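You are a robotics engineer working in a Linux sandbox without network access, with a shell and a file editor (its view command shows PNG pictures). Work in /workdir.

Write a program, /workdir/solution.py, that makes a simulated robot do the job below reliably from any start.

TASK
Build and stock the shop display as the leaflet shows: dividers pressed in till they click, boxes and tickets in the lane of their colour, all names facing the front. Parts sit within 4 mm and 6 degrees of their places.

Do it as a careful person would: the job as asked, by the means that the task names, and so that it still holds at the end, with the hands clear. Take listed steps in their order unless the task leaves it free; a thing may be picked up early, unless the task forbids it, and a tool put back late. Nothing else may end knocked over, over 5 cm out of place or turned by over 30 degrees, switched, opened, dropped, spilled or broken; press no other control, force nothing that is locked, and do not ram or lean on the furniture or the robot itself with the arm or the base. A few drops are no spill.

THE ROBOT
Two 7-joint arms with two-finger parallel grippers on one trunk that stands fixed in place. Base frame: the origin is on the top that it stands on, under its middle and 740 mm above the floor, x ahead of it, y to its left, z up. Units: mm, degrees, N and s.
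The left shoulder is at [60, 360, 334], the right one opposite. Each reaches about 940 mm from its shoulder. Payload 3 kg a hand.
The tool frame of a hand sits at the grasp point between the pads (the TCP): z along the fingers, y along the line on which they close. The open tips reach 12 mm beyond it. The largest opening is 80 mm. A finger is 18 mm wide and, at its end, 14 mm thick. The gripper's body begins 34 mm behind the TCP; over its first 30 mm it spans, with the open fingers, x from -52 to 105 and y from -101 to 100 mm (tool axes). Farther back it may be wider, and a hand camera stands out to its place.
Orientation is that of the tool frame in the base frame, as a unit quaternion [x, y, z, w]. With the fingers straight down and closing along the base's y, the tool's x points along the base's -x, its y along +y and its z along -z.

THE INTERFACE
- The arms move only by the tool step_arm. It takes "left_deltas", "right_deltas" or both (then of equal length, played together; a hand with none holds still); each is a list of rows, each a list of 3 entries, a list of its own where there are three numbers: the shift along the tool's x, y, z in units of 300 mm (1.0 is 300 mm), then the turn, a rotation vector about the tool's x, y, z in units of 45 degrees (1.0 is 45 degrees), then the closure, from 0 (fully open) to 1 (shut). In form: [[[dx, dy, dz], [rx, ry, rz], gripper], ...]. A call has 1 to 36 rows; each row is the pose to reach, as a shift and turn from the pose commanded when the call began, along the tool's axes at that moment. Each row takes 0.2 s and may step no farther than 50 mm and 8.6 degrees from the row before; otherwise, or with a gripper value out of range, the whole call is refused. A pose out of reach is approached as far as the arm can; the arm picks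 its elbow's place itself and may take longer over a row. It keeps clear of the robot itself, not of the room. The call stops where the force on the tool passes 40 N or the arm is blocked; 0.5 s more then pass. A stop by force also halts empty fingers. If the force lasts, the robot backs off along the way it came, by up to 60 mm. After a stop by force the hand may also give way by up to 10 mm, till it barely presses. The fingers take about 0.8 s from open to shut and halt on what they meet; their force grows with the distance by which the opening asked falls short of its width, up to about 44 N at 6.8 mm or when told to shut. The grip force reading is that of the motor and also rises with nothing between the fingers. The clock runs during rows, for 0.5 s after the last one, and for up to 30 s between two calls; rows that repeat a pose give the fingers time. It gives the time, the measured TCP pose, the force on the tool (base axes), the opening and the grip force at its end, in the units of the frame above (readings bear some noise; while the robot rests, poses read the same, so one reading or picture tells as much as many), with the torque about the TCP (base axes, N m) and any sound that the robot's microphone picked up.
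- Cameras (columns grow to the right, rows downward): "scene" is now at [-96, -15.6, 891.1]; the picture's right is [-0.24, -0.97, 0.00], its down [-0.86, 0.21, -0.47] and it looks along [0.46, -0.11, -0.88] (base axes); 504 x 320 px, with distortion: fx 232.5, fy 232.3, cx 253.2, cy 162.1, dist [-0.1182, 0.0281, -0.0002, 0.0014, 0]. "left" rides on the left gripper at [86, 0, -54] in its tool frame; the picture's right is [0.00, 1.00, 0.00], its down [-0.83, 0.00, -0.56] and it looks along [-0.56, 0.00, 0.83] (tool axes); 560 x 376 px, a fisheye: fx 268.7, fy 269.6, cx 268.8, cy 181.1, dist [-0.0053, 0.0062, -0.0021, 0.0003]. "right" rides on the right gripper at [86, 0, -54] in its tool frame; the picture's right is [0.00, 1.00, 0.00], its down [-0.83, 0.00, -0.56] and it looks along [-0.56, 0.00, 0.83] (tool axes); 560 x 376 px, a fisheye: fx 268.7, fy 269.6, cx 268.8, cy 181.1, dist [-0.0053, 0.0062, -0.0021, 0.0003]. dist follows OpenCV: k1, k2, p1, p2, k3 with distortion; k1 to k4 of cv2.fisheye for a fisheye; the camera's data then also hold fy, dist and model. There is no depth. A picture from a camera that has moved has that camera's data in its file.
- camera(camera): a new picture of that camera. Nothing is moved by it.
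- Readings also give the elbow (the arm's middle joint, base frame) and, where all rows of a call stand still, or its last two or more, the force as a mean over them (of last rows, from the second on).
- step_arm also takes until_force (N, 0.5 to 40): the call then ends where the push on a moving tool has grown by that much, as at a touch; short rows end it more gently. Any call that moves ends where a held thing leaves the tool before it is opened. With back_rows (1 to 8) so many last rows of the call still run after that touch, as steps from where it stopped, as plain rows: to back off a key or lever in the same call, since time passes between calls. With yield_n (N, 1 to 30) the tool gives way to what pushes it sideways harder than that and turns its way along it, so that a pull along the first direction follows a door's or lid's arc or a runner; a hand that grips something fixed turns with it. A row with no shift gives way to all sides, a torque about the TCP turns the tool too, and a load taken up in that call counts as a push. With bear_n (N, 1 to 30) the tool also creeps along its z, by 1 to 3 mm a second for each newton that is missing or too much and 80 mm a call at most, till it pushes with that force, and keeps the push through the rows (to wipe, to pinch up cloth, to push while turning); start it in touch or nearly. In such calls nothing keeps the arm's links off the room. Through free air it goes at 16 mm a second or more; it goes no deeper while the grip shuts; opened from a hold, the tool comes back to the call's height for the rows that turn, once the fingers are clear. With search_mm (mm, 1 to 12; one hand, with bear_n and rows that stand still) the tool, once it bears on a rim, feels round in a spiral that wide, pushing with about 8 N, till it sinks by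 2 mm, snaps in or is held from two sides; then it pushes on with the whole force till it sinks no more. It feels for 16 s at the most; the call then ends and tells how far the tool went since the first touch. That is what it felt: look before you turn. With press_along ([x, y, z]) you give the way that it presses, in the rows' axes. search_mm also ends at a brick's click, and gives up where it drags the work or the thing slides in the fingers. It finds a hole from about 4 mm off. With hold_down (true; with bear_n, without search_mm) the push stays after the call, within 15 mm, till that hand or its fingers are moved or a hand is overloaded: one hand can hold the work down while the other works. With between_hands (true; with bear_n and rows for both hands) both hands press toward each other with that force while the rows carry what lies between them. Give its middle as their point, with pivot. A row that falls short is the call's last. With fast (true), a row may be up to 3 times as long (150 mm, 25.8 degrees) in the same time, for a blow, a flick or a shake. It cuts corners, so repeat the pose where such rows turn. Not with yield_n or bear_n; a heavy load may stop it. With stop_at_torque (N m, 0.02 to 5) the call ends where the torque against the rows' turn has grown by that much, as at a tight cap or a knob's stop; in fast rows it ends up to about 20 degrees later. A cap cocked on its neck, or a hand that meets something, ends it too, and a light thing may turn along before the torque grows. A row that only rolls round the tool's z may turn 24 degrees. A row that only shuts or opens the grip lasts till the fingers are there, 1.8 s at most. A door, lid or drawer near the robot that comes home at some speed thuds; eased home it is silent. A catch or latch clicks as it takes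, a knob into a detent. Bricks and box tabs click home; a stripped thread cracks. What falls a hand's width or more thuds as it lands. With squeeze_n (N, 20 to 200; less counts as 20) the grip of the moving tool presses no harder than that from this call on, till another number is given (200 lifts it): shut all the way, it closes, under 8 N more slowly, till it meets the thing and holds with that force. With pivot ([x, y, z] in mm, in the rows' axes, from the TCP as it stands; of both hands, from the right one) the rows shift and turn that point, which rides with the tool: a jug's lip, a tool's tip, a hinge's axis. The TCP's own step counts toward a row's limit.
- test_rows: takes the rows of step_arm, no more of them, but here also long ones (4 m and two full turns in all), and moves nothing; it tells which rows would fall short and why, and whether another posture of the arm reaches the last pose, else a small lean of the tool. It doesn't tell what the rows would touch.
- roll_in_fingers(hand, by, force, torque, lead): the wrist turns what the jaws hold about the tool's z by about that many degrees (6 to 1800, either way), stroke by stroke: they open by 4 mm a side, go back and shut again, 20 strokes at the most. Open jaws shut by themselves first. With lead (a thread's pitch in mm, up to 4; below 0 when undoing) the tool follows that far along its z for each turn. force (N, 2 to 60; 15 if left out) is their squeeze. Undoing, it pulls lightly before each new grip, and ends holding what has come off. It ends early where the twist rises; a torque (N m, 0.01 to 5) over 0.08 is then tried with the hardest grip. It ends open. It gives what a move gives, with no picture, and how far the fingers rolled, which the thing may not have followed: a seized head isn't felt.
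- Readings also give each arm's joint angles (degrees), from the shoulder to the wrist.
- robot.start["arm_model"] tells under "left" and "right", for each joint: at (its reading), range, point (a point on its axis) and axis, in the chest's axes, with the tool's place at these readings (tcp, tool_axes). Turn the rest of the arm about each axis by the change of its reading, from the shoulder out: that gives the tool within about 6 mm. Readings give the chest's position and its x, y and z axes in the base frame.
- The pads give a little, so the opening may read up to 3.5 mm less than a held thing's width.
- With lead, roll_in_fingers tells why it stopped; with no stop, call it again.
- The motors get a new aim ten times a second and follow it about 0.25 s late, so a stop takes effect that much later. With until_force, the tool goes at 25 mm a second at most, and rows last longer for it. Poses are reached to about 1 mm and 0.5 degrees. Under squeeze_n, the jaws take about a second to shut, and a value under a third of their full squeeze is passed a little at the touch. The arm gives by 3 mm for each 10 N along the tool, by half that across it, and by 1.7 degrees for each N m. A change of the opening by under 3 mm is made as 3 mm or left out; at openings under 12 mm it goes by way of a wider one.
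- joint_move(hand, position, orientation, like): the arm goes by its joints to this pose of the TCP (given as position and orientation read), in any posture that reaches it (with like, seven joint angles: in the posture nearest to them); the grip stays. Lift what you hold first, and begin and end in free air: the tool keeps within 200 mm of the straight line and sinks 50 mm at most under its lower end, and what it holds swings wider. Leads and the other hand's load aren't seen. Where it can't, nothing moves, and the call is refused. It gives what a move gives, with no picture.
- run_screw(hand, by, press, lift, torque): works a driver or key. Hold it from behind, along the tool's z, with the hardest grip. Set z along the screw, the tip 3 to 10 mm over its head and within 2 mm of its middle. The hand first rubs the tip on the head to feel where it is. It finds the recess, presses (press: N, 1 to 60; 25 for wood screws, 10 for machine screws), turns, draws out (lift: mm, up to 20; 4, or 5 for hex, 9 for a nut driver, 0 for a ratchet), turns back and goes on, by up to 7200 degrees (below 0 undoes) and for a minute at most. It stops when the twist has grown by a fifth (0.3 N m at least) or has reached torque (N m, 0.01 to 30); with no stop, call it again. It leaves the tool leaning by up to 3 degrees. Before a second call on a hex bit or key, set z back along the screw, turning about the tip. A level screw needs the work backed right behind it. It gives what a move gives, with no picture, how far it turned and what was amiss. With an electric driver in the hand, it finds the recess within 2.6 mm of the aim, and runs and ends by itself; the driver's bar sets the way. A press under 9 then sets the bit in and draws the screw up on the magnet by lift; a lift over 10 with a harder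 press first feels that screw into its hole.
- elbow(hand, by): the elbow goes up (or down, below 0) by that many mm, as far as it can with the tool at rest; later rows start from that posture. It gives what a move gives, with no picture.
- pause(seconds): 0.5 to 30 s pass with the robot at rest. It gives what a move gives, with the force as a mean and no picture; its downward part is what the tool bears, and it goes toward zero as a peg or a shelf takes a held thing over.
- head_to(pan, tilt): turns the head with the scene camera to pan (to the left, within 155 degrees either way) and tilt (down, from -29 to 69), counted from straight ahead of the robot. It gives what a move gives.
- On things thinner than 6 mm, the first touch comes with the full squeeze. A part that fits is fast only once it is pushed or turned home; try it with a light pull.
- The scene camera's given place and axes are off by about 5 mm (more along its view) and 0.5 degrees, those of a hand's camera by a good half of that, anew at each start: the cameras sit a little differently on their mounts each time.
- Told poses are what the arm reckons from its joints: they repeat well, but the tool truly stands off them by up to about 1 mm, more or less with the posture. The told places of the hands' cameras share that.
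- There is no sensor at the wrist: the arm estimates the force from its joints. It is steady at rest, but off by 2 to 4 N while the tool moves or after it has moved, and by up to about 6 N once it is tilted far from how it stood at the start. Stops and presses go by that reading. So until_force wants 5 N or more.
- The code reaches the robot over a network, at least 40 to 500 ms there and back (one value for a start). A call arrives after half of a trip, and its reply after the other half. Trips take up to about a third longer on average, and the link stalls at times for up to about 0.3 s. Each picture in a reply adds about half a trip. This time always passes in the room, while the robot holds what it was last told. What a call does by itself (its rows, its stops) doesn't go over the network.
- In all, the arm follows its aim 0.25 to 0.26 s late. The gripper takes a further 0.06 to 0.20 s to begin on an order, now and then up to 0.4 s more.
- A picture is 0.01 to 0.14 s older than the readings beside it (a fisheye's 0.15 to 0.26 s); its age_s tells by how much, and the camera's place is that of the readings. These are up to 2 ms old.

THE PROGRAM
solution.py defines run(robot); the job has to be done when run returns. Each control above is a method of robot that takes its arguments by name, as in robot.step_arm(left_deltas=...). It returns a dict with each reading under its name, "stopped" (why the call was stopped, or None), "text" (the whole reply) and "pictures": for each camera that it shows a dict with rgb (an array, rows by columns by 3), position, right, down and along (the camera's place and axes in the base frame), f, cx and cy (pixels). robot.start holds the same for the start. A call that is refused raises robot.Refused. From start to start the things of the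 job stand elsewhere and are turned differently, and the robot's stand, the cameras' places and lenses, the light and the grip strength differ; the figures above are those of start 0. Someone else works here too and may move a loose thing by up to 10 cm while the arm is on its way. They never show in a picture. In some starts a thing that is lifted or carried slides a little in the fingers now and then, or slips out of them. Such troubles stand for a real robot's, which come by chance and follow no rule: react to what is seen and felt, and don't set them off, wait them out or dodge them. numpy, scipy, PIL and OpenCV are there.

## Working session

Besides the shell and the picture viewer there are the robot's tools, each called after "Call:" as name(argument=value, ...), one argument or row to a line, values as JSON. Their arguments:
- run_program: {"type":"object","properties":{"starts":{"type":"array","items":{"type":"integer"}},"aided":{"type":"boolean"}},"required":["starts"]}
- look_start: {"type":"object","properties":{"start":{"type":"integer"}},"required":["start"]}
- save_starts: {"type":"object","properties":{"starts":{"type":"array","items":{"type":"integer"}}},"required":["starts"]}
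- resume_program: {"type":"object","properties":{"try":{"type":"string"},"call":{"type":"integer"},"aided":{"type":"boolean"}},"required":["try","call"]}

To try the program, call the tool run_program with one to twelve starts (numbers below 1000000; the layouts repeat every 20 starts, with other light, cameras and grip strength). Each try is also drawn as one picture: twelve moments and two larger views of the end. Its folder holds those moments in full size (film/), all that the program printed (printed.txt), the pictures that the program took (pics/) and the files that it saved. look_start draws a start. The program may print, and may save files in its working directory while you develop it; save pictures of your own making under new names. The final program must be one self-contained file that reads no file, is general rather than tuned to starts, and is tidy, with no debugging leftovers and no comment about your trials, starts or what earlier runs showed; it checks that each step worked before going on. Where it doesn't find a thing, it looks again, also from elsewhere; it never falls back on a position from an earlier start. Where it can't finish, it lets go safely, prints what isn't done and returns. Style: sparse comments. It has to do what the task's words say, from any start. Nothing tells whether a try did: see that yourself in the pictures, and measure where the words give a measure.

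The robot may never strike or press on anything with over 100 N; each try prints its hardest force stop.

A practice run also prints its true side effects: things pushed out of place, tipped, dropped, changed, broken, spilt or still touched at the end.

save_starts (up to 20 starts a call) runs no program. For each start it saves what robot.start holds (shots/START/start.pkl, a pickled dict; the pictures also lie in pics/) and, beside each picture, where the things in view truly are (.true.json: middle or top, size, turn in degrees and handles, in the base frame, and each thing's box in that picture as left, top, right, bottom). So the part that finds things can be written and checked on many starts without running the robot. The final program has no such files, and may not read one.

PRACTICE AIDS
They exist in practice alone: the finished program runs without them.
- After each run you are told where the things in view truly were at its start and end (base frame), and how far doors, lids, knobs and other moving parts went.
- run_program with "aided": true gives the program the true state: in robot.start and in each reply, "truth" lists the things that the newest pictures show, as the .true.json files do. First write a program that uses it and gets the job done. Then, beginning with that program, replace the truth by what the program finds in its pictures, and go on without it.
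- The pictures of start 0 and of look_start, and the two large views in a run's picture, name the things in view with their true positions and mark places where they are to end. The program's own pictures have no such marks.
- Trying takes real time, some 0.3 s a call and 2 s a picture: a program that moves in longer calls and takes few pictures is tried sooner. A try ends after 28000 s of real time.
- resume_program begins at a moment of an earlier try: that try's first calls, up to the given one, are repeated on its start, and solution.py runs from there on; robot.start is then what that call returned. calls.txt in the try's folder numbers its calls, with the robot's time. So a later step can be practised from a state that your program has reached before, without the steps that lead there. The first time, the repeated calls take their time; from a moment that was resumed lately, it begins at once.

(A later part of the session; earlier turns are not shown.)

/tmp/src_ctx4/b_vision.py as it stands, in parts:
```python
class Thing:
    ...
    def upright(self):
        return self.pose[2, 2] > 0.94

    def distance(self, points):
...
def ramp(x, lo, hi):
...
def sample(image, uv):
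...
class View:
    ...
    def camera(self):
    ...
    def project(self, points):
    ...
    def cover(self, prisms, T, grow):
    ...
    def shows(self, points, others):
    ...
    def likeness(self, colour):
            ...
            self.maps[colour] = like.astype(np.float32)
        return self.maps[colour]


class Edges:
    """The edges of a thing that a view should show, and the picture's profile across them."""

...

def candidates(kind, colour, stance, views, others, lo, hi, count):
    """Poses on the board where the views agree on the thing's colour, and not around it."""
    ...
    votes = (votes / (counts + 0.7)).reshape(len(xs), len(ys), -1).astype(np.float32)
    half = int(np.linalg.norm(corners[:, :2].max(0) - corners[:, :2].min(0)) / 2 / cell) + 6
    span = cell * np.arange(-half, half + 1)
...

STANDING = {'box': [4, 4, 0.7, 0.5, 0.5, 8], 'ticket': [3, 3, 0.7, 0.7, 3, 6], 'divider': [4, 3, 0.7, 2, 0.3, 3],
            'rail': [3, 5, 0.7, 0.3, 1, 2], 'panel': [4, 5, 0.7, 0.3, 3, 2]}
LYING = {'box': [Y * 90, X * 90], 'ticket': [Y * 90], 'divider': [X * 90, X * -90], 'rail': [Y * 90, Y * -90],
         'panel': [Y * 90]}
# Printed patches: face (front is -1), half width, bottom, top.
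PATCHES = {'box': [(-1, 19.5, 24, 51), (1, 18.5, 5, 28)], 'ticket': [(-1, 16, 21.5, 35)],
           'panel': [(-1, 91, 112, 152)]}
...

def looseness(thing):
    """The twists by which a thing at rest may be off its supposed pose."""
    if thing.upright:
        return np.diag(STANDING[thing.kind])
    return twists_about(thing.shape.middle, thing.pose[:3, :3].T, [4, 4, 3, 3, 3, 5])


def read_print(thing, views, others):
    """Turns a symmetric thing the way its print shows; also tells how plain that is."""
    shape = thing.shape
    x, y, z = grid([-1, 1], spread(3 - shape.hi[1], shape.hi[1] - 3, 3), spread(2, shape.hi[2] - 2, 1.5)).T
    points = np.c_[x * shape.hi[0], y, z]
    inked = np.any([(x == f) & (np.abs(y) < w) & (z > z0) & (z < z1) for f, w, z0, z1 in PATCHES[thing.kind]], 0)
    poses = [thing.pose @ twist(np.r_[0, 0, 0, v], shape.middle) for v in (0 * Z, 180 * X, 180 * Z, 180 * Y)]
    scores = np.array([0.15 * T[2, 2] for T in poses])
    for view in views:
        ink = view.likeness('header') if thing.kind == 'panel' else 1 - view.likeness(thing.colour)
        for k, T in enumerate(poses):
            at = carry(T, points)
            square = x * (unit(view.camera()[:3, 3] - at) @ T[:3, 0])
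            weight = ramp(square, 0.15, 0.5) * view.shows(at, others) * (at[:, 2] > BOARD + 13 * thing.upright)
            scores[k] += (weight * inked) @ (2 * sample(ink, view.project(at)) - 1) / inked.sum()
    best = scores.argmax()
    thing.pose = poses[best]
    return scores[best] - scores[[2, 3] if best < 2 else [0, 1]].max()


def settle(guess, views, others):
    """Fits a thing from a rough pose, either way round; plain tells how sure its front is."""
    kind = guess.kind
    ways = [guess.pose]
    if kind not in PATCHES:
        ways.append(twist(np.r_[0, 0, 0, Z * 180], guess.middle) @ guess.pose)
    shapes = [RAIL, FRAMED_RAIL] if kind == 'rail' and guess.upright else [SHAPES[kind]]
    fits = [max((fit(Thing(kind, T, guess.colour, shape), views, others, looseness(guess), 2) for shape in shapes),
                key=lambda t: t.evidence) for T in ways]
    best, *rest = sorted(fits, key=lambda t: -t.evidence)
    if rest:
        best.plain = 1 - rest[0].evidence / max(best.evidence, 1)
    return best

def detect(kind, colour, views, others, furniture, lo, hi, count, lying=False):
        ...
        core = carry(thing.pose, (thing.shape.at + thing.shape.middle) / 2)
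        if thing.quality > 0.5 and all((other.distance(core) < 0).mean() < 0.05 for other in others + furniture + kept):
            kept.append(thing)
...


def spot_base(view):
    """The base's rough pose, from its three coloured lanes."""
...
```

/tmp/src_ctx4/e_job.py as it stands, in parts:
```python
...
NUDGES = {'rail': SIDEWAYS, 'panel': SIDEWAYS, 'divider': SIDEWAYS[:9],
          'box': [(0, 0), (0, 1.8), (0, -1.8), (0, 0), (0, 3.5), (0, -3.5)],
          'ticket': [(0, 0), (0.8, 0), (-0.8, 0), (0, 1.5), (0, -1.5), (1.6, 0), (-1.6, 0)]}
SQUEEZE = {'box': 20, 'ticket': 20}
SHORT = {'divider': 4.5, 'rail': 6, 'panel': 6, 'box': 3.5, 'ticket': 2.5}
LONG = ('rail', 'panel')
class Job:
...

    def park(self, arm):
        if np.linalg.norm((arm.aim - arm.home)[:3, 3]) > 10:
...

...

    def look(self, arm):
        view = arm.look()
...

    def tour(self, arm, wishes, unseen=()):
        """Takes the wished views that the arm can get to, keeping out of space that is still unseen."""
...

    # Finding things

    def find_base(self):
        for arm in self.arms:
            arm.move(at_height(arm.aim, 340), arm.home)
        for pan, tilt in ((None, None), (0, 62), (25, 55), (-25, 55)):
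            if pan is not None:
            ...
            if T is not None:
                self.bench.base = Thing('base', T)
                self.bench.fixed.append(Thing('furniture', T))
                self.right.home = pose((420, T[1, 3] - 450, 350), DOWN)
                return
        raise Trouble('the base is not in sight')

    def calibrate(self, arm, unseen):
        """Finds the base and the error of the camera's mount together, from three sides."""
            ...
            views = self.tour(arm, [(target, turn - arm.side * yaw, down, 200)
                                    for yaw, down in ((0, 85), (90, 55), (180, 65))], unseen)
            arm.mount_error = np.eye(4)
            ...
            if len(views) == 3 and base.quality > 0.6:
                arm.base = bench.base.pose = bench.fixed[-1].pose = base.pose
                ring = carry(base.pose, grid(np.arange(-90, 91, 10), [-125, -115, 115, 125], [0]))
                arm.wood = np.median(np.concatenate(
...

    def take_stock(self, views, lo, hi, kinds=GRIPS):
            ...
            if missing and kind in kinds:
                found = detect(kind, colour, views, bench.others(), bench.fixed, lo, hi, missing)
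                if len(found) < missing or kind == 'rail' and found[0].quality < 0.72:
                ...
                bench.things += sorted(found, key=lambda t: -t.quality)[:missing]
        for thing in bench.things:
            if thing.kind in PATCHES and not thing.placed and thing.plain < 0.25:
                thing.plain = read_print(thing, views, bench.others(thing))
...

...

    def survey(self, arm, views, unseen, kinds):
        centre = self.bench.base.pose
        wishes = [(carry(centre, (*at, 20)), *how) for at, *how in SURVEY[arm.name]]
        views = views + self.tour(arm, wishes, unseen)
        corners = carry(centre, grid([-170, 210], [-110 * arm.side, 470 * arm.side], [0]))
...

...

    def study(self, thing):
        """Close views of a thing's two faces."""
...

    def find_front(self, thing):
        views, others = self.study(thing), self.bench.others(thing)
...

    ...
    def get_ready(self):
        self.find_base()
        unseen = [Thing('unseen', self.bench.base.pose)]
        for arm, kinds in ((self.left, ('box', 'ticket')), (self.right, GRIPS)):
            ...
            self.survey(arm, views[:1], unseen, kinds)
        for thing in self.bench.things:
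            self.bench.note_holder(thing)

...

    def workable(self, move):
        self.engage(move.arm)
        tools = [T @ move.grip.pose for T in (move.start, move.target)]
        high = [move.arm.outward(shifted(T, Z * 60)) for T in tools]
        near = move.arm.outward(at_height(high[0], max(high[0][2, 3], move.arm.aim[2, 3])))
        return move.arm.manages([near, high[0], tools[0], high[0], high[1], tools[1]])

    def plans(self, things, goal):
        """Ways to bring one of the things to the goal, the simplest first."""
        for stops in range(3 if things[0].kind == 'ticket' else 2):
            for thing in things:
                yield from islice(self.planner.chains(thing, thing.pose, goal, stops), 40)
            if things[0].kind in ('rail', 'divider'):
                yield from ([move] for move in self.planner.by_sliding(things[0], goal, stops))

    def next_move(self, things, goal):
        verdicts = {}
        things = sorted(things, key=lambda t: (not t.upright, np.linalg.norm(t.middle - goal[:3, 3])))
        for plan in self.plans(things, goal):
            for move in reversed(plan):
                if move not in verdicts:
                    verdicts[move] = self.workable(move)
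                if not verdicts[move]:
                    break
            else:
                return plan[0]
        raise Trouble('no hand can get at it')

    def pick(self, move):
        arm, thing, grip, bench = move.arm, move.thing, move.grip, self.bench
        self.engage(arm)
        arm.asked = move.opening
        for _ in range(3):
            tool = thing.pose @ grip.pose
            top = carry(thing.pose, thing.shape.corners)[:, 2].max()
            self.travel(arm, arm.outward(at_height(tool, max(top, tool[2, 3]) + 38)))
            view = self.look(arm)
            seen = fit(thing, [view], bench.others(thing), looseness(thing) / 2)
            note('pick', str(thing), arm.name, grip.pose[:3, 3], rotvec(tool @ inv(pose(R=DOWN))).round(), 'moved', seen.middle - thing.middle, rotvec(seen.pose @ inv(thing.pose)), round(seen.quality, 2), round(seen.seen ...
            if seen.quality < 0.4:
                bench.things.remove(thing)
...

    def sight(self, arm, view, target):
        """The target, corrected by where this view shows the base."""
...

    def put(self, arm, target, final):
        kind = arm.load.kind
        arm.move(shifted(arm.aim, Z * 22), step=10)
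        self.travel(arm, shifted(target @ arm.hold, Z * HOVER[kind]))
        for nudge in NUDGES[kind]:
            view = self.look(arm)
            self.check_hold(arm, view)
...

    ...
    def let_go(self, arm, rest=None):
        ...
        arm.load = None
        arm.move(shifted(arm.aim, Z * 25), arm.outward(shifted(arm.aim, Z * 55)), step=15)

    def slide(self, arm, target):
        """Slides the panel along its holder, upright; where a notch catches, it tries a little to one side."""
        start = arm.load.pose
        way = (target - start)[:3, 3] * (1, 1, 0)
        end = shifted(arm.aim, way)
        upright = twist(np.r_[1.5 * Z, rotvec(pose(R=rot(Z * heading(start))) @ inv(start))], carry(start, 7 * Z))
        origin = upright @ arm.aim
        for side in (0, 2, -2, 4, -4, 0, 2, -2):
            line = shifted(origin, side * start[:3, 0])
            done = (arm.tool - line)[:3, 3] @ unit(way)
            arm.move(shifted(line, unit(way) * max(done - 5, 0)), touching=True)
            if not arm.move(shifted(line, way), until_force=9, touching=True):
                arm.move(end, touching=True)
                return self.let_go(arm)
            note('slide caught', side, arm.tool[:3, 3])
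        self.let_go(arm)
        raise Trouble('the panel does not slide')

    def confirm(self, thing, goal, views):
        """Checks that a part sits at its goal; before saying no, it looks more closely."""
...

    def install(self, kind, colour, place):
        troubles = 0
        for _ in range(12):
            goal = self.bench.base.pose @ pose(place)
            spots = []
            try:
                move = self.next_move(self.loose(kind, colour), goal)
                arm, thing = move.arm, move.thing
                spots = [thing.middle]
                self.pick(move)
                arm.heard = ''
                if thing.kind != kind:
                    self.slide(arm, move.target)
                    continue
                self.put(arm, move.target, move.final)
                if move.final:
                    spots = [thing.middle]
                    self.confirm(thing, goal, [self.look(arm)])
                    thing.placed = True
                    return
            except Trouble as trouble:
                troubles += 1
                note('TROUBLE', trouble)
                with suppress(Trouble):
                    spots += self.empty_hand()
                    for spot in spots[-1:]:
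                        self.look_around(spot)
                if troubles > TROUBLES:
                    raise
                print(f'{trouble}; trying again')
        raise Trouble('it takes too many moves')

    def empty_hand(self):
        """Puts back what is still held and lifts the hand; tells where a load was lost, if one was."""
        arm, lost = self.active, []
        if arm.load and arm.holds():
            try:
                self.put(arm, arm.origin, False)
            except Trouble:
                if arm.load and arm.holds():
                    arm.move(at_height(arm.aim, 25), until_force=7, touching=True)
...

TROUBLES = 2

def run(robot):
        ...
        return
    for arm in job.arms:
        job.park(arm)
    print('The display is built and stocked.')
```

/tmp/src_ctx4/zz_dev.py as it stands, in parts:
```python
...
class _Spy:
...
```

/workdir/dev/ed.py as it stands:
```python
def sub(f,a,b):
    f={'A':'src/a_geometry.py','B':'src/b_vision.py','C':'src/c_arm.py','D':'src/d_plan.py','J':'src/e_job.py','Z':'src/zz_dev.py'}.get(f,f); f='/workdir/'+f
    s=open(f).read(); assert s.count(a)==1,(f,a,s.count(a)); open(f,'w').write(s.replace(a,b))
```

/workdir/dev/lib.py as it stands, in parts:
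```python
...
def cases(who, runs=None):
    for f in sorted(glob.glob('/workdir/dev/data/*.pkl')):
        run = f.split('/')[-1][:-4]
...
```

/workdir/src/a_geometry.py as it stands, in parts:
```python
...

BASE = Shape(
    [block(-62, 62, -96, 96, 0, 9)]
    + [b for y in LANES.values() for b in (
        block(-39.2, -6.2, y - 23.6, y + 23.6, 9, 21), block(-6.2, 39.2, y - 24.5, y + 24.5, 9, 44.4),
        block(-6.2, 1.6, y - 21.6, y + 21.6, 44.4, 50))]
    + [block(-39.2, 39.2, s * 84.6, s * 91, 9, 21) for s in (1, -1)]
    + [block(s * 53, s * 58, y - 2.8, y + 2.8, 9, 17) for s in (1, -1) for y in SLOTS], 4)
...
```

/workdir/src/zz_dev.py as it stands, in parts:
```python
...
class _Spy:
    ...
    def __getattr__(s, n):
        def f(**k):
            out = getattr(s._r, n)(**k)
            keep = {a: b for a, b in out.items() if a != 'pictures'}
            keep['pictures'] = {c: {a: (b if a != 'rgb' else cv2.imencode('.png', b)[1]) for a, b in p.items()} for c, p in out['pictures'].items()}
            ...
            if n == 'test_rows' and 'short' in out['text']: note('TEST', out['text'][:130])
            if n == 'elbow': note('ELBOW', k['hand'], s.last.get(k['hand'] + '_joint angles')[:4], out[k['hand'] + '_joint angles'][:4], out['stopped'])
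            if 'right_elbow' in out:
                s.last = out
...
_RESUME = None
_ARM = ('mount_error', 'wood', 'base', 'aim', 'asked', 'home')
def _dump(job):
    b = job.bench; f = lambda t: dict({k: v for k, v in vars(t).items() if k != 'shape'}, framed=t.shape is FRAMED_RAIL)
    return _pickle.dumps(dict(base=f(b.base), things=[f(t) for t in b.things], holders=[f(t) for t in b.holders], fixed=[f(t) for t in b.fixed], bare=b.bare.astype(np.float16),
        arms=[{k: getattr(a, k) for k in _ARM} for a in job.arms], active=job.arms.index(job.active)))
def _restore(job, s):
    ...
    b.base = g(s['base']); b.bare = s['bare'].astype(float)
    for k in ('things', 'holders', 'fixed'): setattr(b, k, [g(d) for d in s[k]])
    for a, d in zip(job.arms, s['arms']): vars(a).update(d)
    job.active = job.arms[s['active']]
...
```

```bash
cd /workdir && python - <<'E'
import sys; sys.path.insert(0,'dev')
from ed import sub
s=open('src/b_vision.py').read()
a=s.index("def candidates("); b=s.index("    half = int(np.linalg.norm(corners")
s=s[:a]+'''def standing(kind, colour, views, others, lo, hi, count):
    """Upright poses on the board where the views agree on the thing's colour, and not around it."""
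    shape, cell = SHAPES[kind], 2.0
    levels = shape.hi[2] * np.array([0.3, 0.6, 0.9])
    xs, ys = (np.arange(lo[k], hi[k], cell) for k in (0, 1))
    points = grid(xs, ys, BOARD + levels)
    votes, counts = 0, 0
    for view in views:
        free = view.open.copy()
        for thing in others:
            free *= 1 - view.cover(thing.shape.prisms, thing.pose, 1)
        both = sample(np.dstack([free * (2 * view.likeness(colour) - 1), free]), view.project(points))
        votes, counts = votes + both[:, 0], counts + both[:, 1]
    votes = (votes / (counts + 0.7)).reshape(len(xs), len(ys), -1).astype(np.float32)
    rest = pose(-shape.middle * (1, 1, 0))
'''+s[b:]
s=s.replace("half = int(np.linalg.norm(corners[:, :2].max(0) - corners[:, :2].min(0)) / 2 / cell) + 6","half = int(np.linalg.norm((shape.hi - shape.lo)[:2]) / 2 / cell) + 6")
open('src/b_vision.py','w').write(s)
sub('B',"""STANDING = {""",'''def skin(shape):
    """Points on the faces of a shape's bounds, with normals as long as the area that each stands for."""
    size = shape.hi - shape.lo
    step = np.sqrt(size @ np.roll(size, 1) / 45)
    points, normals = [], []
    for (k, axis), sign in product(enumerate((X, Y, Z)), (-1, 1)):
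        cells = np.where(axis, 1, np.ceil(size / step))
        at = shape.lo + (grid(*map(np.arange, cells)) + 0.5) * size / cells
        at = at[shape.distance(at) < 3] + sign * axis * size / 2
        points += list(at - shape.middle)
        normals += [sign * axis * size.prod() / size[k] / cells.prod()] * len(at)
    return np.array(points), np.array(normals)


def tumbled(kind, colour, views, others, furniture, lo, hi, count):
    """Poses, any way up, in which the thing's outline covers most of its colour and little else."""
    shape, rng = SHAPES[kind], np.random.default_rng(0)
    at, normals = skin(shape)
    maps = [view.votes(colour, others) for view in views]

    def score(turns, middles):
        R = turns.as_matrix().transpose(0, 2, 1)
        middles[:, 2] = np.maximum(middles[:, 2], -(at @ R)[..., 2].min(1))
        points = at @ R + middles[:, None]
        return sum((np.maximum((unit(view.camera()[:3, 3] - points) * (normals @ R)).sum(-1), 0)
                    * sample(votes, view.project(points))).sum(1) for view, votes in zip(views, maps))

    seeds = grid(np.arange(lo[0], hi[0], 5), np.arange(lo[1], hi[1], 5), np.arange(3, 100, 7))
    agreed = np.mean([sample(cv2.blur(votes, (9, 9)), view.project(seeds)) for view, votes in zip(views, maps)], 0)
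    seeds, agreed = seeds[agreed > 0.2], (agreed - seeds[:, 2] / 1000)[agreed > 0.2]
    agreed[np.any([thing.distance(seeds) < 0 for thing in others + furniture], 0)] = 0
    found = []
    while len(found) < count and agreed.max(initial=0) > 0.2:
        seed = seeds[agreed.argmax()]
        turns = Rotation.from_quat(rng.normal(size=(3000, 4)))
        turns = Rotation.concatenate([turns[:1500], Rotation.from_rotvec(rng.uniform(0, 7, (1500, 1)) * Z)
                                      * Rotation.create_group('O')[rng.integers(24, size=1500)]])
        middles = seed + rng.normal(size=(3000, 3)) * (0.35 * shape.radius, 0.35 * shape.radius, 5)
        for keep, scale in ((80, 1), (50, 0.8), (30, 0.6), (20, 0.4), (10, 0.25), (5, 0.15)):
            best = np.resize(np.argsort(-score(turns, middles))[:keep], 1000)
            noise = scale * rng.normal(size=(2, 1000, 3)) * (np.arange(1000) >= keep)[:, None]
            turns = Rotation.from_rotvec(8 / shape.radius * noise[0]) * turns[best]
            middles = middles[best] + 5 * noise[1]
        k = score(turns, middles).argmax()
        found.append(Thing(kind, pose(middles[k], turns[k].as_matrix()) @ pose(-shape.middle), colour))
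        agreed[(found[-1].distance(seeds) < 10) | (np.linalg.norm(seeds - seed, axis=1) < 25)] = 0
    return found


STANDING = {''')
sub('B',"""LYING = {'box': [Y * 90, X * 90], 'ticket': [Y * 90], 'divider': [X * 90, X * -90], 'rail': [Y * 90, Y * -90],
         'panel': [Y * 90]}
""","")
sub('B','''class Edges:
''','''    def votes(self, colour, others):
        """For or against a part of that colour at each pixel; neither where a known thing accounts for it."""
        like = np.maximum(self.likeness(colour), self.likeness('header') * (colour == 'panel'))
        like = cv2.morphologyEx(like, cv2.MORPH_CLOSE, np.ones((9, 9), np.uint8))
        pro, con = like * self.open, (1 - like) * self.open
        for thing in others:
            con *= 1 - self.cover(thing.shape.prisms, thing.pose, 1)
            if colour in LANES and thing.kind == 'base':
                pro *= 1 - self.cover(lane(LANES[colour]), thing.pose, 2)
            elif colour not in LANES or colour == thing.colour:
                pro *= 1 - self.cover(thing.shape.prisms, thing.pose, 2)
        return cv2.GaussianBlur(pro - con, (0, 0), 1.5)


class Edges:
''')
sub('B',"""        return self.maps[colour]


    def votes""","""        return self.maps[colour]

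    def votes""")
sub('A',"""BASE = Shape(
    [block(-62, 62, -96, 96, 0, 9)]
    + [b for y in LANES.values() for b in (
        block(-39.2, -6.2, y - 23.6, y + 23.6, 9, 21), block(-6.2, 39.2, y - 24.5, y + 24.5, 9, 44.4),
        block(-6.2, 1.6, y - 21.6, y + 21.6, 44.4, 50))]
""","""def lane(y):
    return [block(-39.2, -6.2, y - 23.6, y + 23.6, 9, 21), block(-6.2, 39.2, y - 24.5, y + 24.5, 9, 44.4),
            block(-6.2, 1.6, y - 21.6, y + 21.6, 44.4, 50)]


BASE = Shape(
    [block(-62, 62, -96, 96, 0, 9)] + [b for y in LANES.values() for b in lane(y)]
""")
sub('A',"""        return self.pose[2, 2] > 0.94
""","""        return self.pose[2, 2] > 0.985

    @property
    def flat(self):
        return np.abs(self.pose[2, :3]).max() > 0.9995

    @property
    def heights(self):
        z = carry(self.pose, self.shape.at)[:, 2]
        return z.min(), z.max()
""")
s=open('src/b_vision.py').read()
a=s.index("def looseness("); b=s.index("def spot_base(")
s=s[:a]+'''def looseness(thing):
    """The twists by which a thing at rest may be off its supposed pose."""
    if thing.upright:
        return np.diag(STANDING[thing.kind])
    sizes = [4, 4, 0.7, 0.5, 0.5, 5] if thing.flat else [4, 4, 3, 4, 4, 5]
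    return twists_about(thing.shape.middle, thing.pose[:3, :3].T, sizes)


def flips(thing):
    return [thing.pose @ twist(np.r_[0, 0, 0, v], thing.shape.middle) for v in (0 * Z, 180 * X, 180 * Z, 180 * Y)]


def laid_flat(thing):
    """The thing as it would rest on its lowest face, on the board or the table."""
    axes = thing.pose[:3, :3].T
    up = max(np.r_[axes, -axes], key=lambda axis: axis[2])
    thing = thing.at(twist(np.r_[0, 0, 0, unit(np.cross(up, Z)) * angle(up, Z)], thing.middle) @ thing.pose)
    low = thing.heights[0]
    return thing.at(shifted(thing.pose, Z * (BOARD * (low > BOARD / 2) - low)))


def read_print(thing, views, others):
    """Turns a symmetric thing the way its print shows; also tells how plain that is."""
    shape = thing.shape
    x, y, z = grid([-1, 1], spread(3 - shape.hi[1], shape.hi[1] - 3, 3), spread(2, shape.hi[2] - 2, 1.5)).T
    points = np.c_[x * shape.hi[0], y, z]
    inked = np.any([(x == f) & (np.abs(y) < w) & (z > z0) & (z < z1) for f, w, z0, z1 in PATCHES[thing.kind]], 0)
    poses = flips(thing)
    scores = np.array([0.15 * T[2, 2] for T in poses])
    for view in views:
        ink = view.likeness('header') if thing.kind == 'panel' else 1 - view.likeness(thing.colour)
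        sharp = ramp(shape.hi[1] / np.linalg.norm(view.camera()[:3, 3] - thing.middle), 0.05, 0.07)
        for k, T in enumerate(poses):
            at = carry(T, points)
            square = x * (unit(view.camera()[:3, 3] - at) @ T[:3, 0])
            weight = ramp(square, 0.15, 0.5) * view.shows(at, others) * (at[:, 2] > BOARD + 13 * thing.upright)
            scores[k] += sharp * (weight * inked) @ (2 * sample(ink, view.project(at)) - 1) / inked.sum()
    best = scores.argmax()
    thing.pose = poses[best]
    return (scores[best] - np.delete(scores, best)[1 if thing.upright else 0:].max()) / 2


def settle(guess, views, others):
    """Fits a thing from a rough pose, whichever way round; plain tells how sure that is."""
    kind = guess.kind
    ways = [guess.pose] if kind in PATCHES else flips(guess)[::2 if guess.upright else 1]
    shapes = [RAIL, FRAMED_RAIL] if kind == 'rail' and guess.upright else [SHAPES[kind]]
    fits = [max((fit(Thing(kind, T, guess.colour, shape), views, others, looseness(guess), 2) for shape in shapes),
                key=lambda t: t.evidence) for T in ways]
    best, *rest = sorted(fits, key=lambda t: -t.evidence)
    flat = laid_flat(best)
    if not best.upright and np.linalg.norm(flat.middle - best.middle) < 4 and np.abs(best.pose[2, :3]).max() > 0.99:
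        flat = fit(flat, views, others, looseness(flat) / 2)
        best = flat if flat.evidence > 0.85 * best.evidence else best
    if rest:
        best.plain = 1 - rest[0].evidence / max(best.evidence, 1)
    return best


def sift(found, others, count):
    """The best fits that are clear of each other and of known things."""
    kept = []
    for thing in sorted(found, key=lambda t: -t.quality):
        core = carry(thing.pose, (thing.shape.at + thing.shape.middle) / 2)
        if thing.quality > 0.5 and all((other.distance(core) < -1).mean() < 0.05 for other in others + kept):
            kept.append(thing)
    return kept[:count]


def detect(kind, colour, views, others, furniture, lo, hi, count):
    found = [settle(guess, views, others) for guess in standing(kind, colour, views, others, lo, hi, count + 3)]
    sure = [thing for thing in sift(found, others + furniture, count) if thing.quality > 0.75]
    if len(sure) < count:
        found += [settle(guess, views, others + sure)
                  for guess in tumbled(kind, colour, views, others + sure, furniture, lo, hi, count - len(sure) + 2)]
    return sift(found, others + furniture, count)


'''+s[b:]
open('src/b_vision.py','w').write(s)
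sub('B',"""    return (scores[best] - np.delete(scores, best)[1 if thing.upright else 0:].max()) / 2""","""    rivals = [k for k, T in enumerate(poses) if k != best and (T[2, 2] > 0 or not thing.upright)]
    return (scores[best] - scores[rivals].max()) / 2""")
E
python - <<'E'
import sys; sys.path.insert(0,'/workdir/dev')
from ed import sub
s=open('/workdir/src/e_job.py').read()
def cut(a,b,new):
    global s
    i=s.index(a); j=s.index(b,i); s=s[:i]+new+s[j:]
s=s.replace("""'box': [(0, 0), (0, 1.8), (0, -1.8), (0, 0), (0, 3.5), (0, -3.5)],""","""'box': [(0, 0), (0, 2), (0, -2)],""")
s=s.replace("'box': 3.5, 'ticket': 2.5}","'box': 10, 'ticket': 2.5}")
cut("    def park(self, arm):","    def look(self, arm):",'''    def follow(self, arm, goal):
        route = self.bench.route(arm, goal)
        if not route:
            raise Trouble(f'no free way for the {arm.name} hand')
        arm.play(arm.through(route))

    def swing(self, arm, goal):
        if np.linalg.norm(arm.aim - goal) > 1:
            if arm.aim[2, 3] < 275:
                self.follow(arm, arm.above(arm.aim))
            arm.swing(goal)

    def engage(self, arm, goal=None):
        """One arm works at a time. It turns toward a far goal by its joints: straight moves let the elbow sag."""
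        if self.active not in (None, arm):
            self.swing(self.active, self.active.home)
        self.active = arm
        if goal is not None and not arm.load:
            if arm.sag > 25 or abs(arm.bearing(arm.above(goal)) - arm.bearing(arm.above(arm.aim))) > 30:
                self.swing(arm, arm.above(goal))

    def travel(self, arm, goal):
        self.engage(arm, goal)
        self.follow(arm, goal)

''')
cut("    def tour(self","    # Finding things",'''    def tour(self, arm, wishes):
        """Takes those of the wished views that the arm can get to."""
        views = []
        for wish in wishes:
            goal = self.bench.vantage(arm, *wish)
            if goal is not None:
                self.engage(arm, goal)
                route = self.bench.route(arm, goal)
                if route and arm.manages([route[0], *route[-4::3]]):
                    arm.play(arm.through(route))
                    views.append(self.look(arm))
        return views

''')
s=s.replace("""            arm.move(at_height(arm.aim, 340), arm.home)
""","""            arm.move(at_height(arm.aim, 320))
            arm.swing(arm.home)
""")
s=s.replace("""                self.bench.base = Thing('base', T)
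                self.bench.fixed.append(Thing('furniture', T))
                self.right.home = pose((420, T[1, 3] - 450, 350), DOWN)
                return
""","""                return self.bench.lay_out(T)
""")
s=s.replace("def calibrate(self, arm, unseen):","def calibrate(self, arm):").replace("(180, 65))], unseen)","(180, 65))])")
s=s.replace("""                arm.base = bench.base.pose = bench.fixed[-1].pose = base.pose
""","""                arm.base = base.pose
                bench.lay_out(base.pose)
""")
cut("                found = detect(kind","        for thing in bench.things:\n            if thing.kind in PATCHES",'''                bench.things += detect(kind, colour, views, bench.others(), bench.fixed + bench.furniture[:1],
                                       lo, hi, missing)
''')
s=s.replace("def survey(self, arm, views, unseen, kinds):","def survey(self, arm, views, kinds):").replace("self.tour(arm, wishes, unseen)","self.tour(arm, wishes)")
cut("    def study(self","    def find_front",'''    def study(self, thing, arm=None):
        """Close views of a thing's two faces."""
        across = thing.pose[:3, 1 if thing.kind != 'divider' or not thing.upright else 0]
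        yaw = np.degrees(np.arctan2(-across[0], across[1]))
        return self.tour(arm or self.nearer_arm(thing.middle),
                         [(thing.middle, yaw + turn, down, 170) for turn, down in ((15, 55), (165, 55), (-60, 70))])

''')
cut("        unseen = [Thing('unseen'","        for thing in self.bench.things:\n            self.bench.note_holder",'''        self.bench.barred = [Thing('unseen', self.bench.base.pose)]
        for arm, kinds in ((self.left, ('box', 'ticket')), (self.right, GRIPS)):
            self.survey(arm, self.calibrate(arm)[:1], kinds)
        self.bench.barred = []
''')
cut("    def workable(self","    def sight(self",'''    def workable(self, move):
        arm = move.arm
        tools = [T @ move.grip.pose for T in (move.start, move.target)]
        high = [arm.outward(raised(T, 60)) for T in tools]
        self.engage(arm, high[0])
        near = arm.outward(at_height(high[0], max(high[0][2, 3], arm.aim[2, 3])))
        return arm.manages([near, high[0], tools[0], high[0], high[1], tools[1]])

    def next_plan(self, things, goal):
        things = sorted(things, key=lambda t: (not t.upright, np.linalg.norm(t.middle - goal[:3, 3])))
        for plan in self.planner.plans(things, goal):
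            if all(self.workable(move) for move in reversed(plan)):
                return plan
        raise Trouble('no hand can get at it')

    def pick(self, move):
        arm, thing, grip, bench = move.arm, move.thing, move.grip, self.bench
        arm.asked = move.opening
        for studied in (False, False, True):
            tool = thing.pose @ grip.pose
            depth = max(thing.heights[1] - tool[2, 3], 0)
            self.travel(arm, arm.outward(raised(tool, depth + 38)))
            views = [self.look(arm)]
            seen = fit(thing, views, bench.others(thing), looseness(thing) / 2)
            note('pick', str(thing), arm.name, grip.pose[:3, 3], rotvec(tool @ inv(pose(R=DOWN))).round(), 'moved', seen.middle - thing.middle, rotvec(seen.pose @ inv(thing.pose)), round(seen.quality, 2), round(seen.seen), truth(seen))
            if seen.quality < 0.45:
                seen = fit(thing, views + self.study(thing, arm), bench.others(thing), looseness(thing), 2)
                if seen.quality < 0.45:
                    bench.things.remove(thing)
                    raise Trouble(f'the {thing} is not where it was')
                self.travel(arm, arm.outward(raised(seen.pose @ grip.pose, depth + 38)))
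            shift = np.linalg.norm(seen.middle - thing.middle)
            thing.pose = seen.pose
            if shift < 4:
                break
        for other in bench.others(thing, bench.base):
            if not other.placed and other.distance(thing.middle) < 150 and self.is_gone(other, views):
                bench.things.remove(other)
                raise Trouble(f'the {other} is not where it was')
        arm.move(raised(thing.pose @ grip.pose, depth + 18))
        self.grasp(move)
        arm.origin = thing.pose

    def grasp(self, move):
        arm, thing, grip = move.arm, move.thing, move.grip
        tool = backed(thing.pose @ grip.pose, -grip.sink)
        for _ in range(2):
            arm.move(tool, until_force=9, touching=True)
            if np.linalg.norm((arm.tool - tool)[:3, 3]) < 2.5:
                break
        else:
            raise Trouble(f'the fingers met something beside the {thing}')
        arm.grip(0, squeeze_n=SQUEEZE.get(thing.kind, 200))
        note('grasp', str(thing), arm.name, grip.width, arm.opening, arm.force, truth(thing))
        if not max(grip.width - 4.5, 1.5) < arm.opening < grip.width + 3:
            arm.grip(move.opening)
            raise Trouble(f'the fingers missed the {thing}')
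        # The pads square the part up and centre it.
        off = inv(thing.pose @ grip.pose) @ arm.tool
        arm.hold = grip.pose @ pose(off[:3, 3] * (1, 0, 1), rot(Y * rotvec(off)[1]))
        arm.load, arm.width, arm.origin, arm.heard = thing, arm.opening, None, ''
        thing.shape = SHAPES[thing.kind]

    def bring(self, arm, T):
        """Lifts the load and carries it to T."""
        arm.move(shifted(arm.aim, Z * 22), step=10)
        self.travel(arm, T @ arm.hold)
        if not arm.holds():
            raise Trouble(f'the {arm.load} slipped out')
        arm.load.pose = arm.tool @ inv(arm.hold)

    def hand_over(self, giving, taking):
        giver, taker, thing, bench = giving.arm, taking.arm, giving.thing, self.bench
        self.bring(giver, giving.target)
        bench.barred = [Thing('hand', giver.tool, shape=hand(round(giver.opening)))]
        self.active, taker.asked = taker, taking.opening
        try:
            self.travel(taker, backed(thing.pose @ taking.grip.pose, 55))
            seen = fit(thing, [self.look(taker)], bench.others(thing) + bench.barred,
                       twists_about(thing.shape.middle, np.eye(3), [1.5] * 6))
            note('pass', str(thing), taker.name, taking.grip.pose[:3, 3], seen.middle - thing.middle, rotvec(seen.pose @ inv(thing.pose)), round(seen.quality, 2), round(seen.seen), truth(seen), truth(thing))
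            if seen.quality > 0.5:
                thing.pose = seen.pose
            taker.move(backed(thing.pose @ taking.grip.pose, 35))
            self.grasp(taking)
        finally:
            spare, self.active = (giver, taker) if taker.load else (taker, giver)
            bench.barred, spare.load = [], None
            spare.grip(min(spare.opening + 14, 80))
            away = backed(spare.aim, 70)
            spare.move(away, spare.outward(at_height(away, max(away[2, 3], 280))), step=20, touching=True)
            spare.swing(spare.home)

    def check_hold(self, arm, view):
        """Measures again how a long load sits in the fingers."""
        if not arm.holds():
            raise Trouble(f'the {arm.load} slipped out')
        load = arm.load
        load.pose = arm.tool @ inv(arm.hold)
        note('held', str(load), truth(load))
        if load.kind in LONG:
            seen = fit(load, [view], self.bench.others(load),
                       twists_about(arm.hold[:3, 3], np.eye(3), [0.3, 1.5, 1.2, 2, 0.3, 0.3]))
            note('hold', str(load), (inv(load.pose) @ seen.pose)[:3, 3], rotvec(inv(load.pose) @ seen.pose), round(seen.quality, 2), round(seen.seen), truth(seen))
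            if seen.quality > 0.5:
                load.pose, arm.hold = seen.pose, inv(seen.pose) @ arm.tool

''')
s=s.replace("for studied in (False, False, True):","for _ in range(3):")
s=s.replace("""        arm.move(shifted(arm.aim, Z * 22), step=10)
        self.travel(arm, shifted(target @ arm.hold, Z * HOVER[kind]))
        for nudge in NUDGES[kind]:
""","""        self.bring(arm, shifted(target, Z * HOVER[kind]))
        for nudge in NUDGES[kind][:None if final else 3]:
""")
cut("    def slide(self","    def confirm(self",'''    def slide(self, arm, target):
        """Slides the panel along its holder, upright; where a notch catches, it tries a little to one side."""
        start = arm.load.pose
        way = (target - start)[:3, 3] * (1, 1, 0)
        end, foot = shifted(arm.aim, way), carry(start, 7 * Z)
        origin = twist(np.r_[1.5 * Z, rotvec(pose(R=self.bench.base.pose[:3, :3]) @ inv(start))], foot) @ arm.aim
        for side, yaw in ((0, 0), (2, 0), (-2, 0), (0, 1), (0, -1), (4, 0), (-4, 0), (1.5, 1.5), (-1.5, -1.5), (0, 0)):
            line = shifted(origin, side * start[:3, 0]) @ pose(R=rot(origin[2, :3] * yaw))
            done = (arm.tool - line)[:3, 3] @ unit(way)
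            arm.move(shifted(line, unit(way) * max(done - 5, 0)), touching=True)
            if not arm.move(shifted(line, way), until_force=9, touching=True):
                arm.move(end, touching=True)
                return self.let_go(arm)
            note('slide caught', side, arm.tool[:3, 3])
        self.let_go(arm)
        raise Trouble('the panel does not slide')

''')
cut("    def install(self","TROUBLES = 2",'''    def install(self, kind, colour, place):
        self.planner.doubts = doubts = {}
        for attempt in range(ATTEMPTS):
            goal, plan = self.bench.base.pose @ pose(place), []
            try:
                plan = self.next_plan(self.loose(kind, colour), goal)
                arm, thing = plan[-1].arm, plan[-1].thing
                self.pick(plan[0])
                if thing.kind != kind:
                    self.slide(arm, plan[0].target)
                    continue
                if len(plan) > 1:
                    self.hand_over(*plan)
                self.put(arm, plan[-1].target, True)
                self.confirm(thing, goal, [self.look(arm)])
                thing.placed = True
                return
            except Trouble as trouble:
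                note('TROUBLE', trouble)
                print(f'Trouble with the {Thing(kind, None, colour)}: {trouble}.')
                for move in plan:
                    doubts[move.arm, move.grip] = doubts.get((move.arm, move.grip), 0) + 0.6
                if not plan and attempt > 2:
                    break
                with suppress(Trouble):
                    self.empty_hand()
                with suppress(Trouble):
                    self.look_around(plan[0].thing.middle if plan else self.whereabouts(kind, colour))
        raise Trouble('too many attempts failed')

    def whereabouts(self, kind, colour):
        things = [t for t in self.bench.things if (t.kind, t.colour) == (kind, colour) and not t.placed]
        return (things + [self.bench.base])[0].middle

    def empty_hand(self):
        """Sets down what is still held, back in its place or on a bare spot, and lifts the hand."""
        arm, thing = self.active, self.active.load
        arm.play([arm.aim], touching=True)
        if thing and arm.holds() and arm.origin is not None:
            with suppress(Trouble):
                self.put(arm, arm.origin, False)
        if arm.load and arm.holds():
            self.set_down(arm)
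        if arm.load:
            thing.pose, arm.load = arm.tool @ inv(arm.hold), None
            self.bench.things.remove(thing)
        arm.move(arm.outward(raised(arm.aim, 50)), step=15, touching=True)

    def set_down(self, arm):
        thing, bench = arm.load, self.bench
        lean = laid_flat(thing.at(arm.tool @ inv(arm.hold) if arm.origin is None else arm.origin))
        stance = np.eye(4) if arm.origin is None else at_height(pose(R=lean.pose[:3, :3]), lean.pose[2, 3] - BOARD)
        for spot in bench.spots(thing, arm.tool[:3, 3]):
            tool = spot @ stance @ arm.hold
            if arm.reaches(tool) and bench.hand_room(thing, tool, round(arm.width) + 10) > 0:
                with suppress(Trouble):
                    self.bring(arm, shifted(spot @ stance, 40 * Z))
                break
        if arm.holds():
            arm.move(at_height(arm.aim, 12), until_force=7, touching=True)
            self.let_go(arm)


''')
s=s.replace("TROUBLES = 2","ATTEMPTS = 8")
s=s.replace("""    for arm in job.arms:
        job.park(arm)
""","""    with suppress(Trouble):
        job.swing(job.active, job.active.home)
""")
s=s.replace("arm.move(shifted(arm.aim, Z * 25), arm.outward(shifted(arm.aim, Z * 55)), step=15)","arm.move(raised(arm.aim, 25), arm.outward(raised(arm.aim, 55)), step=15, touching=True)")
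open('/workdir/src/e_job.py','w').write(s)
sub('Z',"""            out = getattr(s._r, n)(**k)
""","""            try: out = getattr(s._r, n)(**k)
            except s.Refused as e:
                s.log.append((n, k, {'refused': str(e), 'pictures': {}})); note('REFUSED', n, str(e)[:200]); raise
""")
sub('Z',"""            if n == 'elbow': note('ELBOW', k['hand'], s.last.get(k['hand'] + '_joint angles')[:4], out[k['hand'] + '_joint angles'][:4], out['stopped'])
""","")
sub('Z',"fixed=[f(t) for t in b.fixed],","fixed=[f(t) for t in b.fixed], furniture=[f(t) for t in b.furniture],")
sub('Z',"for k in ('things', 'holders', 'fixed'): setattr(b, k, [g(d) for d in s[k]])","for k in ('things', 'holders'): setattr(b, k, [g(d) for d in s[k]])\n    b.furniture = [Thing('furniture', b.base.pose), Thing('board', b.base.pose)]")
sub('Z',"for a, d in zip(job.arms, s['arms']): vars(a).update(d)","for a, d in zip(job.arms, s['arms']): d.pop('home', 0); vars(a).update(d)")
sub('Z',"'asked', 'home')","'asked')")
E
cat > dev/plansim.py <<'E'
import sys,json; sys.path.insert(0,'/workdir/dev')
from lib import *
def show(m):
    a=m.arm; tilt=np.degrees(np.arctan2(m.grip.pose[:3,2]@m.grip.pose[:3,0]*0+m.grip.pose[2,0],-m.grip.pose[2,2]))
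    s=f"{a.name[0]}{tilt:+.0f}"
    if m.grip.sink: s+='P'
    if m.thing.kind=='box' and m.grip.width>30: s+='Y'
    if m.thing.kind=='rail': s+=f"y{m.grip.pose[1,3]:.0f}"
    if m.thing.kind=='ticket' and m.grip.drop and m.grip.pose[0,0]>0: s+='far'
    return s
def world(st):
  tr={}
  for c in ('scene','left','right'):
    for t in json.load(open(f'/workdir/shots/{st}/pics/000_{c}.true.json'))['things']: tr[t['name'],tuple(t['centre'])]=t
  r={'truth':list(tr.values())}
  job=restore('019_start6',0); b=job.bench; B=true_base(r); d=B[:3,3]-b.base.pose[:3,3]
  for t in [b.base]+b.holders+b.furniture: t.pose=shifted(t.pose,d)
  pan=[t for t in b.things if t.kind=='panel'][0]; pan.pose=shifted(pan.pose,d)
  b.things=[Thing(k,T,c) for k,c,S,T,t in truths(r) if k!='panel']+[pan]
  return job
if __name__=='__main__':
 for st in map(int,sys.argv[1:]):
  job=world(st); b=job.bench
  if len(b.things)<15: print('few',len(b.things))
  line=f'{st}:'; t0=time.time()
  for k,c,p in STEPS:
    goal=b.base.pose@pose(p); line+=' '+k[0]+':'
    for _ in range(5):
        th=sorted([t for t in b.things if (t.kind,t.colour)==(k,c) and not t.placed],key=lambda t:np.linalg.norm(t.middle-goal[:3,3]))
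        pl=next(job.planner.plans(th,goal),None) if th else None
        if not pl:
            line+='NONE'
            if th: th[0].pose=goal; th[0].placed=True
            break
        m=pl[0]
        if m.thing.kind!=k: line+=f'slide{(m.target-m.start)[1,3]:+.0f}>'; m.thing.pose=m.target; continue
        line+='>'.join(map(show,pl))+(f'@{m.target[2,3]:.0f}' if len(pl)>1 else ''); m.thing.pose=goal; m.thing.placed=True; break
  print(line,round(time.time()-t0),flush=True)
E
dev/build.sh; (python dev/plansim.py 0 1 3 4 5 6 7 & python dev/plansim.py 8 11 16 17 18 10 15; wait)
```

```text
1615 solution.py
0: d:r+20 d:r+30 d:r+30 d:r-30 r:slide-100>r+0y-9 b:l+0 b:l+15 b:l+0 b:l+0 b:l+0 b:r-15 p:r+0 t:r-14 t:NONE t:NONE 7
8: d:r+20 d:r+20 d:r+20 d:r+20 r:slide+130>r+0y-9 b:l+0 b:l+15 b:r+0 b:l+0Y b:l+0 b:NONE p:r+0 t:r-14 t:NONE t:NONE 9
1: d:r+20 d:r+30 d:r+30 d:r-30 r:NONE b:l+15 b:r+0 b:l+0 b:l+0 b:l+0 b:r+0 p:r+0 t:NONE t:NONE t:NONE 10
11: d:r+20 d:r+20 d:r+20 d:r+20 r:NONE b:r+0 b:r+0 b:r+0 b:r+0 b:l+0 b:l+0 p:r+0 t:l-14 t:r-14 t:NONE 10
16: d:r+20 d:r+20 d:r+20 d:r+20 r:slide+130>r+0y-9 b:l+0 b:l+0 b:l+0 b:l+0Y b:l+0 b:r+0 p:r+0 t:r-14 t:NONE t:NONE 7
3: d:r+30 d:r-30 d:r-30 d:r+30 r:NONE b:r+0 b:r+0 b:l+0 b:l+0Y b:l+0 b:r+0 p:r+0 t:r-14 t:r-14 t:NONE 11
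17: d:r+20 d:r+20 d:r+20 d:r+20 r:slide+115>r+0y-9 b:l+0 b:l+15 b:l+0 b:l+0Y b:l+0 b:r+0 p:r+0 t:r-14 t:NONE t:NONE 7
4: d:r+20 d:r+20 d:r+20 d:r+20 r:NONE b:l+0 b:l+15 b:l+0 b:l+0 b:l+0 b:r+0 p:r+0 t:r-14 t:NONE t:NONE 11
18: d:r+20 d:r+30 d:r+30 d:r+30 r:NONE b:l+0 b:l+15 b:l+0 b:l+0 b:r+0 b:r-15 p:r+0 t:r-14 t:NONE t:NONE 11
5: d:r+20 d:r+30 d:r-30 d:r-30 r:NONE b:l+0 b:l+15 b:l+0 b:l+0 b:l+0 b:r-15 p:r+0 t:r-14 t:NONE t:NONE 12
10: d:r+20 d:r+30 d:r+30 d:r-30 r:slide+130>r+0y-9 b:r+0 b:r+0 b:l+0 b:l+0Y b:NONE b:r+0 p:r+0 t:NONE t:NONE t:NONE 8
6: d:r+20 d:r+20 d:r+20 d:r+20 r:slide+130>r+0y-9 b:r+0 b:l+0 b:l+0 b:l+0Y b:l+0 b:r+0 p:r+0 t:l-14 t:r-14 t:NONE 6
15: d:r+20 d:r+20 d:r+20 d:r+20 r:slide+130>r+0y-9 b:r+0 b:r+0 b:l+0 b:NONE b:l+0 b:NONE p:r+0 t:l-14 t:r-14 t:NONE 8
7: d:r-30 d:r-30 d:r+30 d:r+20 r:NONE b:l+0 b:r+0 b:r+0 b:r+0 b:l+0 b:r+0 p:r+0 t:l-14 t:r-14 t:NONE 9Traceback (most recent call last):
  File "<stdin>", line 112, in <module>
  File "/workdir/dev/ed.py", line 3, in sub
    s=open(f).read(); assert s.count(a)==1,(f,a,s.count(a)); open(f,'w').write(s.replace(a,b))
                             ^^^^^^^^^^^^^
AssertionError: ('/workdir/src/a_geometry.py', '        return self.pose[2, 2] > 0.94\n', 0)
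```

```bash
cd /workdir && python - <<'E'
import sys; sys.path.insert(0,'dev')
from ed import sub
sub('B',"""        return self.pose[2, 2] > 0.94
""","""        return self.pose[2, 2] > 0.985

    @property
    def flat(self):
        return np.abs(self.pose[2, :3]).max() > 0.9995

    @property
    def heights(self):
        z = carry(self.pose, self.shape.at)[:, 2]
        return z.min(), z.max()
""")
s=open('src/b_vision.py').read()
a=s.index("def looseness("); b=s.index("def spot_base(")
s=s[:a]+'''def looseness(thing):
    """The twists by which a thing at rest may be off its supposed pose."""
    if thing.upright:
        return np.diag(STANDING[thing.kind])
    sizes = [4, 4, 0.7, 0.5, 0.5, 5] if thing.flat else [4, 4, 3, 4, 4, 5]
    return twists_about(thing.shape.middle, thing.pose[:3, :3].T, sizes)


def flips(thing):
    return [thing.pose @ twist(np.r_[0, 0, 0, v], thing.shape.middle) for v in (0 * Z, 180 * X, 180 * Z, 180 * Y)]


def laid_flat(thing):
    """The thing as it would rest on its lowest face, on the board or the table."""
    axes = thing.pose[:3, :3].T
    up = max(np.r_[axes, -axes], key=lambda axis: axis[2])
    thing = thing.at(twist(np.r_[0, 0, 0, unit(np.cross(up, Z)) * angle(up, Z)], thing.middle) @ thing.pose)
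    low = thing.heights[0]
    return thing.at(shifted(thing.pose, Z * (BOARD * (low > BOARD / 2) - low)))


def read_print(thing, views, others):
    """Turns a symmetric thing the way its print shows; also tells how plain that is."""
    shape = thing.shape
    x, y, z = grid([-1, 1], spread(3 - shape.hi[1], shape.hi[1] - 3, 3), spread(2, shape.hi[2] - 2, 1.5)).T
    points = np.c_[x * shape.hi[0], y, z]
    inked = np.any([(x == f) & (np.abs(y) < w) & (z > z0) & (z < z1) for f, w, z0, z1 in PATCHES[thing.kind]], 0)
    poses = flips(thing)
    scores = np.array([0.15 * T[2, 2] for T in poses])
    for view in views:
        ink = view.likeness('header') if thing.kind == 'panel' else 1 - view.likeness(thing.colour)
        sharp = ramp(shape.hi[1] / np.linalg.norm(view.camera()[:3, 3] - thing.middle), 0.05, 0.07)
        for k, T in enumerate(poses):
            at = carry(T, points)
            square = x * (unit(view.camera()[:3, 3] - at) @ T[:3, 0])
            weight = ramp(square, 0.15, 0.5) * view.shows(at, others) * (at[:, 2] > BOARD + 13 * thing.upright)
            scores[k] += sharp * (weight * inked) @ (2 * sample(ink, view.project(at)) - 1) / inked.sum()
    best = scores.argmax()
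    rivals = [k for k, T in enumerate(poses) if k != best and (T[2, 2] > 0 or not thing.upright)]
    thing.pose = poses[best]
    return (scores[best] - scores[rivals].max()) / 2


def settle(guess, views, others):
    """Fits a thing from a rough pose, whichever way round; plain tells how sure that is."""
    kind = guess.kind
    ways = [guess.pose] if kind in PATCHES else flips(guess)[::2 if guess.upright else 1]
    shapes = [RAIL, FRAMED_RAIL] if kind == 'rail' and guess.upright else [SHAPES[kind]]
    fits = [max((fit(Thing(kind, T, guess.colour, shape), views, others, looseness(guess), 2) for shape in shapes),
                key=lambda t: t.evidence) for T in ways]
    best, *rest = sorted(fits, key=lambda t: -t.evidence)
    flat = laid_flat(best)
    if not guess.upright and np.linalg.norm(flat.middle - best.middle) < 4 and np.abs(best.pose[2, :3]).max() > 0.99:
        flat = fit(flat, views, others, looseness(flat) / 2)
        best = flat if flat.evidence > 0.85 * best.evidence else best
    if rest:
        best.plain = 1 - rest[0].evidence / max(best.evidence, 1)
    return best


def sift(found, others, count):
    """The best fits that are clear of each other and of known things."""
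    kept = []
    for thing in sorted(found, key=lambda t: -t.quality):
        core = carry(thing.pose, (thing.shape.at + thing.shape.middle) / 2)
        if thing.quality > 0.5 and all((other.distance(core) < -0.5).mean() < 0.05 for other in others + kept):
            kept.append(thing)
    return kept[:count]


def detect(kind, colour, views, others, furniture, lo, hi, count):
    found = [settle(guess, views, others) for guess in standing(kind, colour, views, others, lo, hi, count + 3)]
    sure = [thing for thing in sift(found, others + furniture, count) if thing.quality > 0.75]
    if len(sure) < count:
        found += [settle(guess, views, others + sure)
                  for guess in tumbled(kind, colour, views, others + sure, furniture, lo, hi, count - len(sure) + 2)]
    return sift(found, others + furniture, count)


'''+s[b:]
s=s.replace("(other.distance(core) < -0.5)","(other.distance(core) < 0)")
open('src/b_vision.py','w').write(s)
E
cat > /tmp/p.py <<'E'
import sys; sys.path.insert(0,'/workdir/dev')
from plansim import *
job=world(0); b=job.bench; P=job.planner
for k,c,p in STEPS[:12]:
    t=[t for t in b.things if (t.kind,t.colour)==(k,c) and not t.placed][0]; t.pose=b.base.pose@pose(p); t.placed=True
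k,c,p=STEPS[14]; t=[t for t in b.things if (t.kind,t.colour)==(k,c)][0]; goal=b.base.pose@pose(p)
F=list(filter(None,(P.takes(a,t,g) for a in job.arms for g in GRIPS[k]))); E=P.endings(t,goal)
print([show(m) for m in F],[show(m) for m in E])
for g in GRIPS[k][:4]:
    tool=t.pose@g.pose; print(g.pose[:3,3],g.pose[:3,2],g.pose[:3,0],job.left.reaches(tool),job.left.stretch(tool),job.left.split(tool)[2],b.hand_room(t,tool,50))
    print([ (show(e),round(hands_room(g,e.grip),1)) for e in E])
E
python /tmp/p.py
```

```text
['l+45', 'r+45'] ['l-14', 'l-20', 'l+20far', 'l-30', 'l+30far']
[ 6.36  0.   16.86] [-0.71  0.   -0.71] [-0.71  0.    0.71] True 259.48154369185886 56.468745812309066 2.3953580030910935
[('l-14', np.float64(-17.7)), ('l-20', np.float64(-18.2)), ('l+20far', np.float64(-26.6)), ('l-30', np.float64(-13.4)), ('l+30far', np.float64(-13.4))]
[ 6.36  0.   16.86] [-0.71  0.   -0.71] [ 0.71  0.   -0.71] True 259.48154369185886 -123.53125418769093 -18.3908729652601
[('l-14', np.float64(-12.5)), ('l-20', np.float64(-9.0)), ('l+20far', np.float64(-26.6)), ('l-30', np.float64(-3.7)), ('l+30far', np.float64(-7.8))]
[-6.36  0.   16.86] [ 0.71  0.   -0.71] [-0.71  0.   -0.71] False 157.10745131395825 144.21599049039423 -92.16173761494623
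[('l-14', np.float64(-43.2)), ('l-20', np.float64(-46.6)), ('l+20far', np.float64(-33.4)), ('l-30', np.float64(-37.0)), ('l+30far', np.float64(-46.3))]
[-6.36  0.   16.86] [ 0.71  0.   -0.71] [ 0.71 -0.    0.71] False 157.10745131395825 -35.78400950960577 -92.16173761494623
[('l-14', np.float64(-43.2)), ('l-20', np.float64(-46.6)), ('l+20far', np.float64(-45.1)), ('l-30', np.float64(-37.0)), ('l+30far', np.float64(-46.3))]
```

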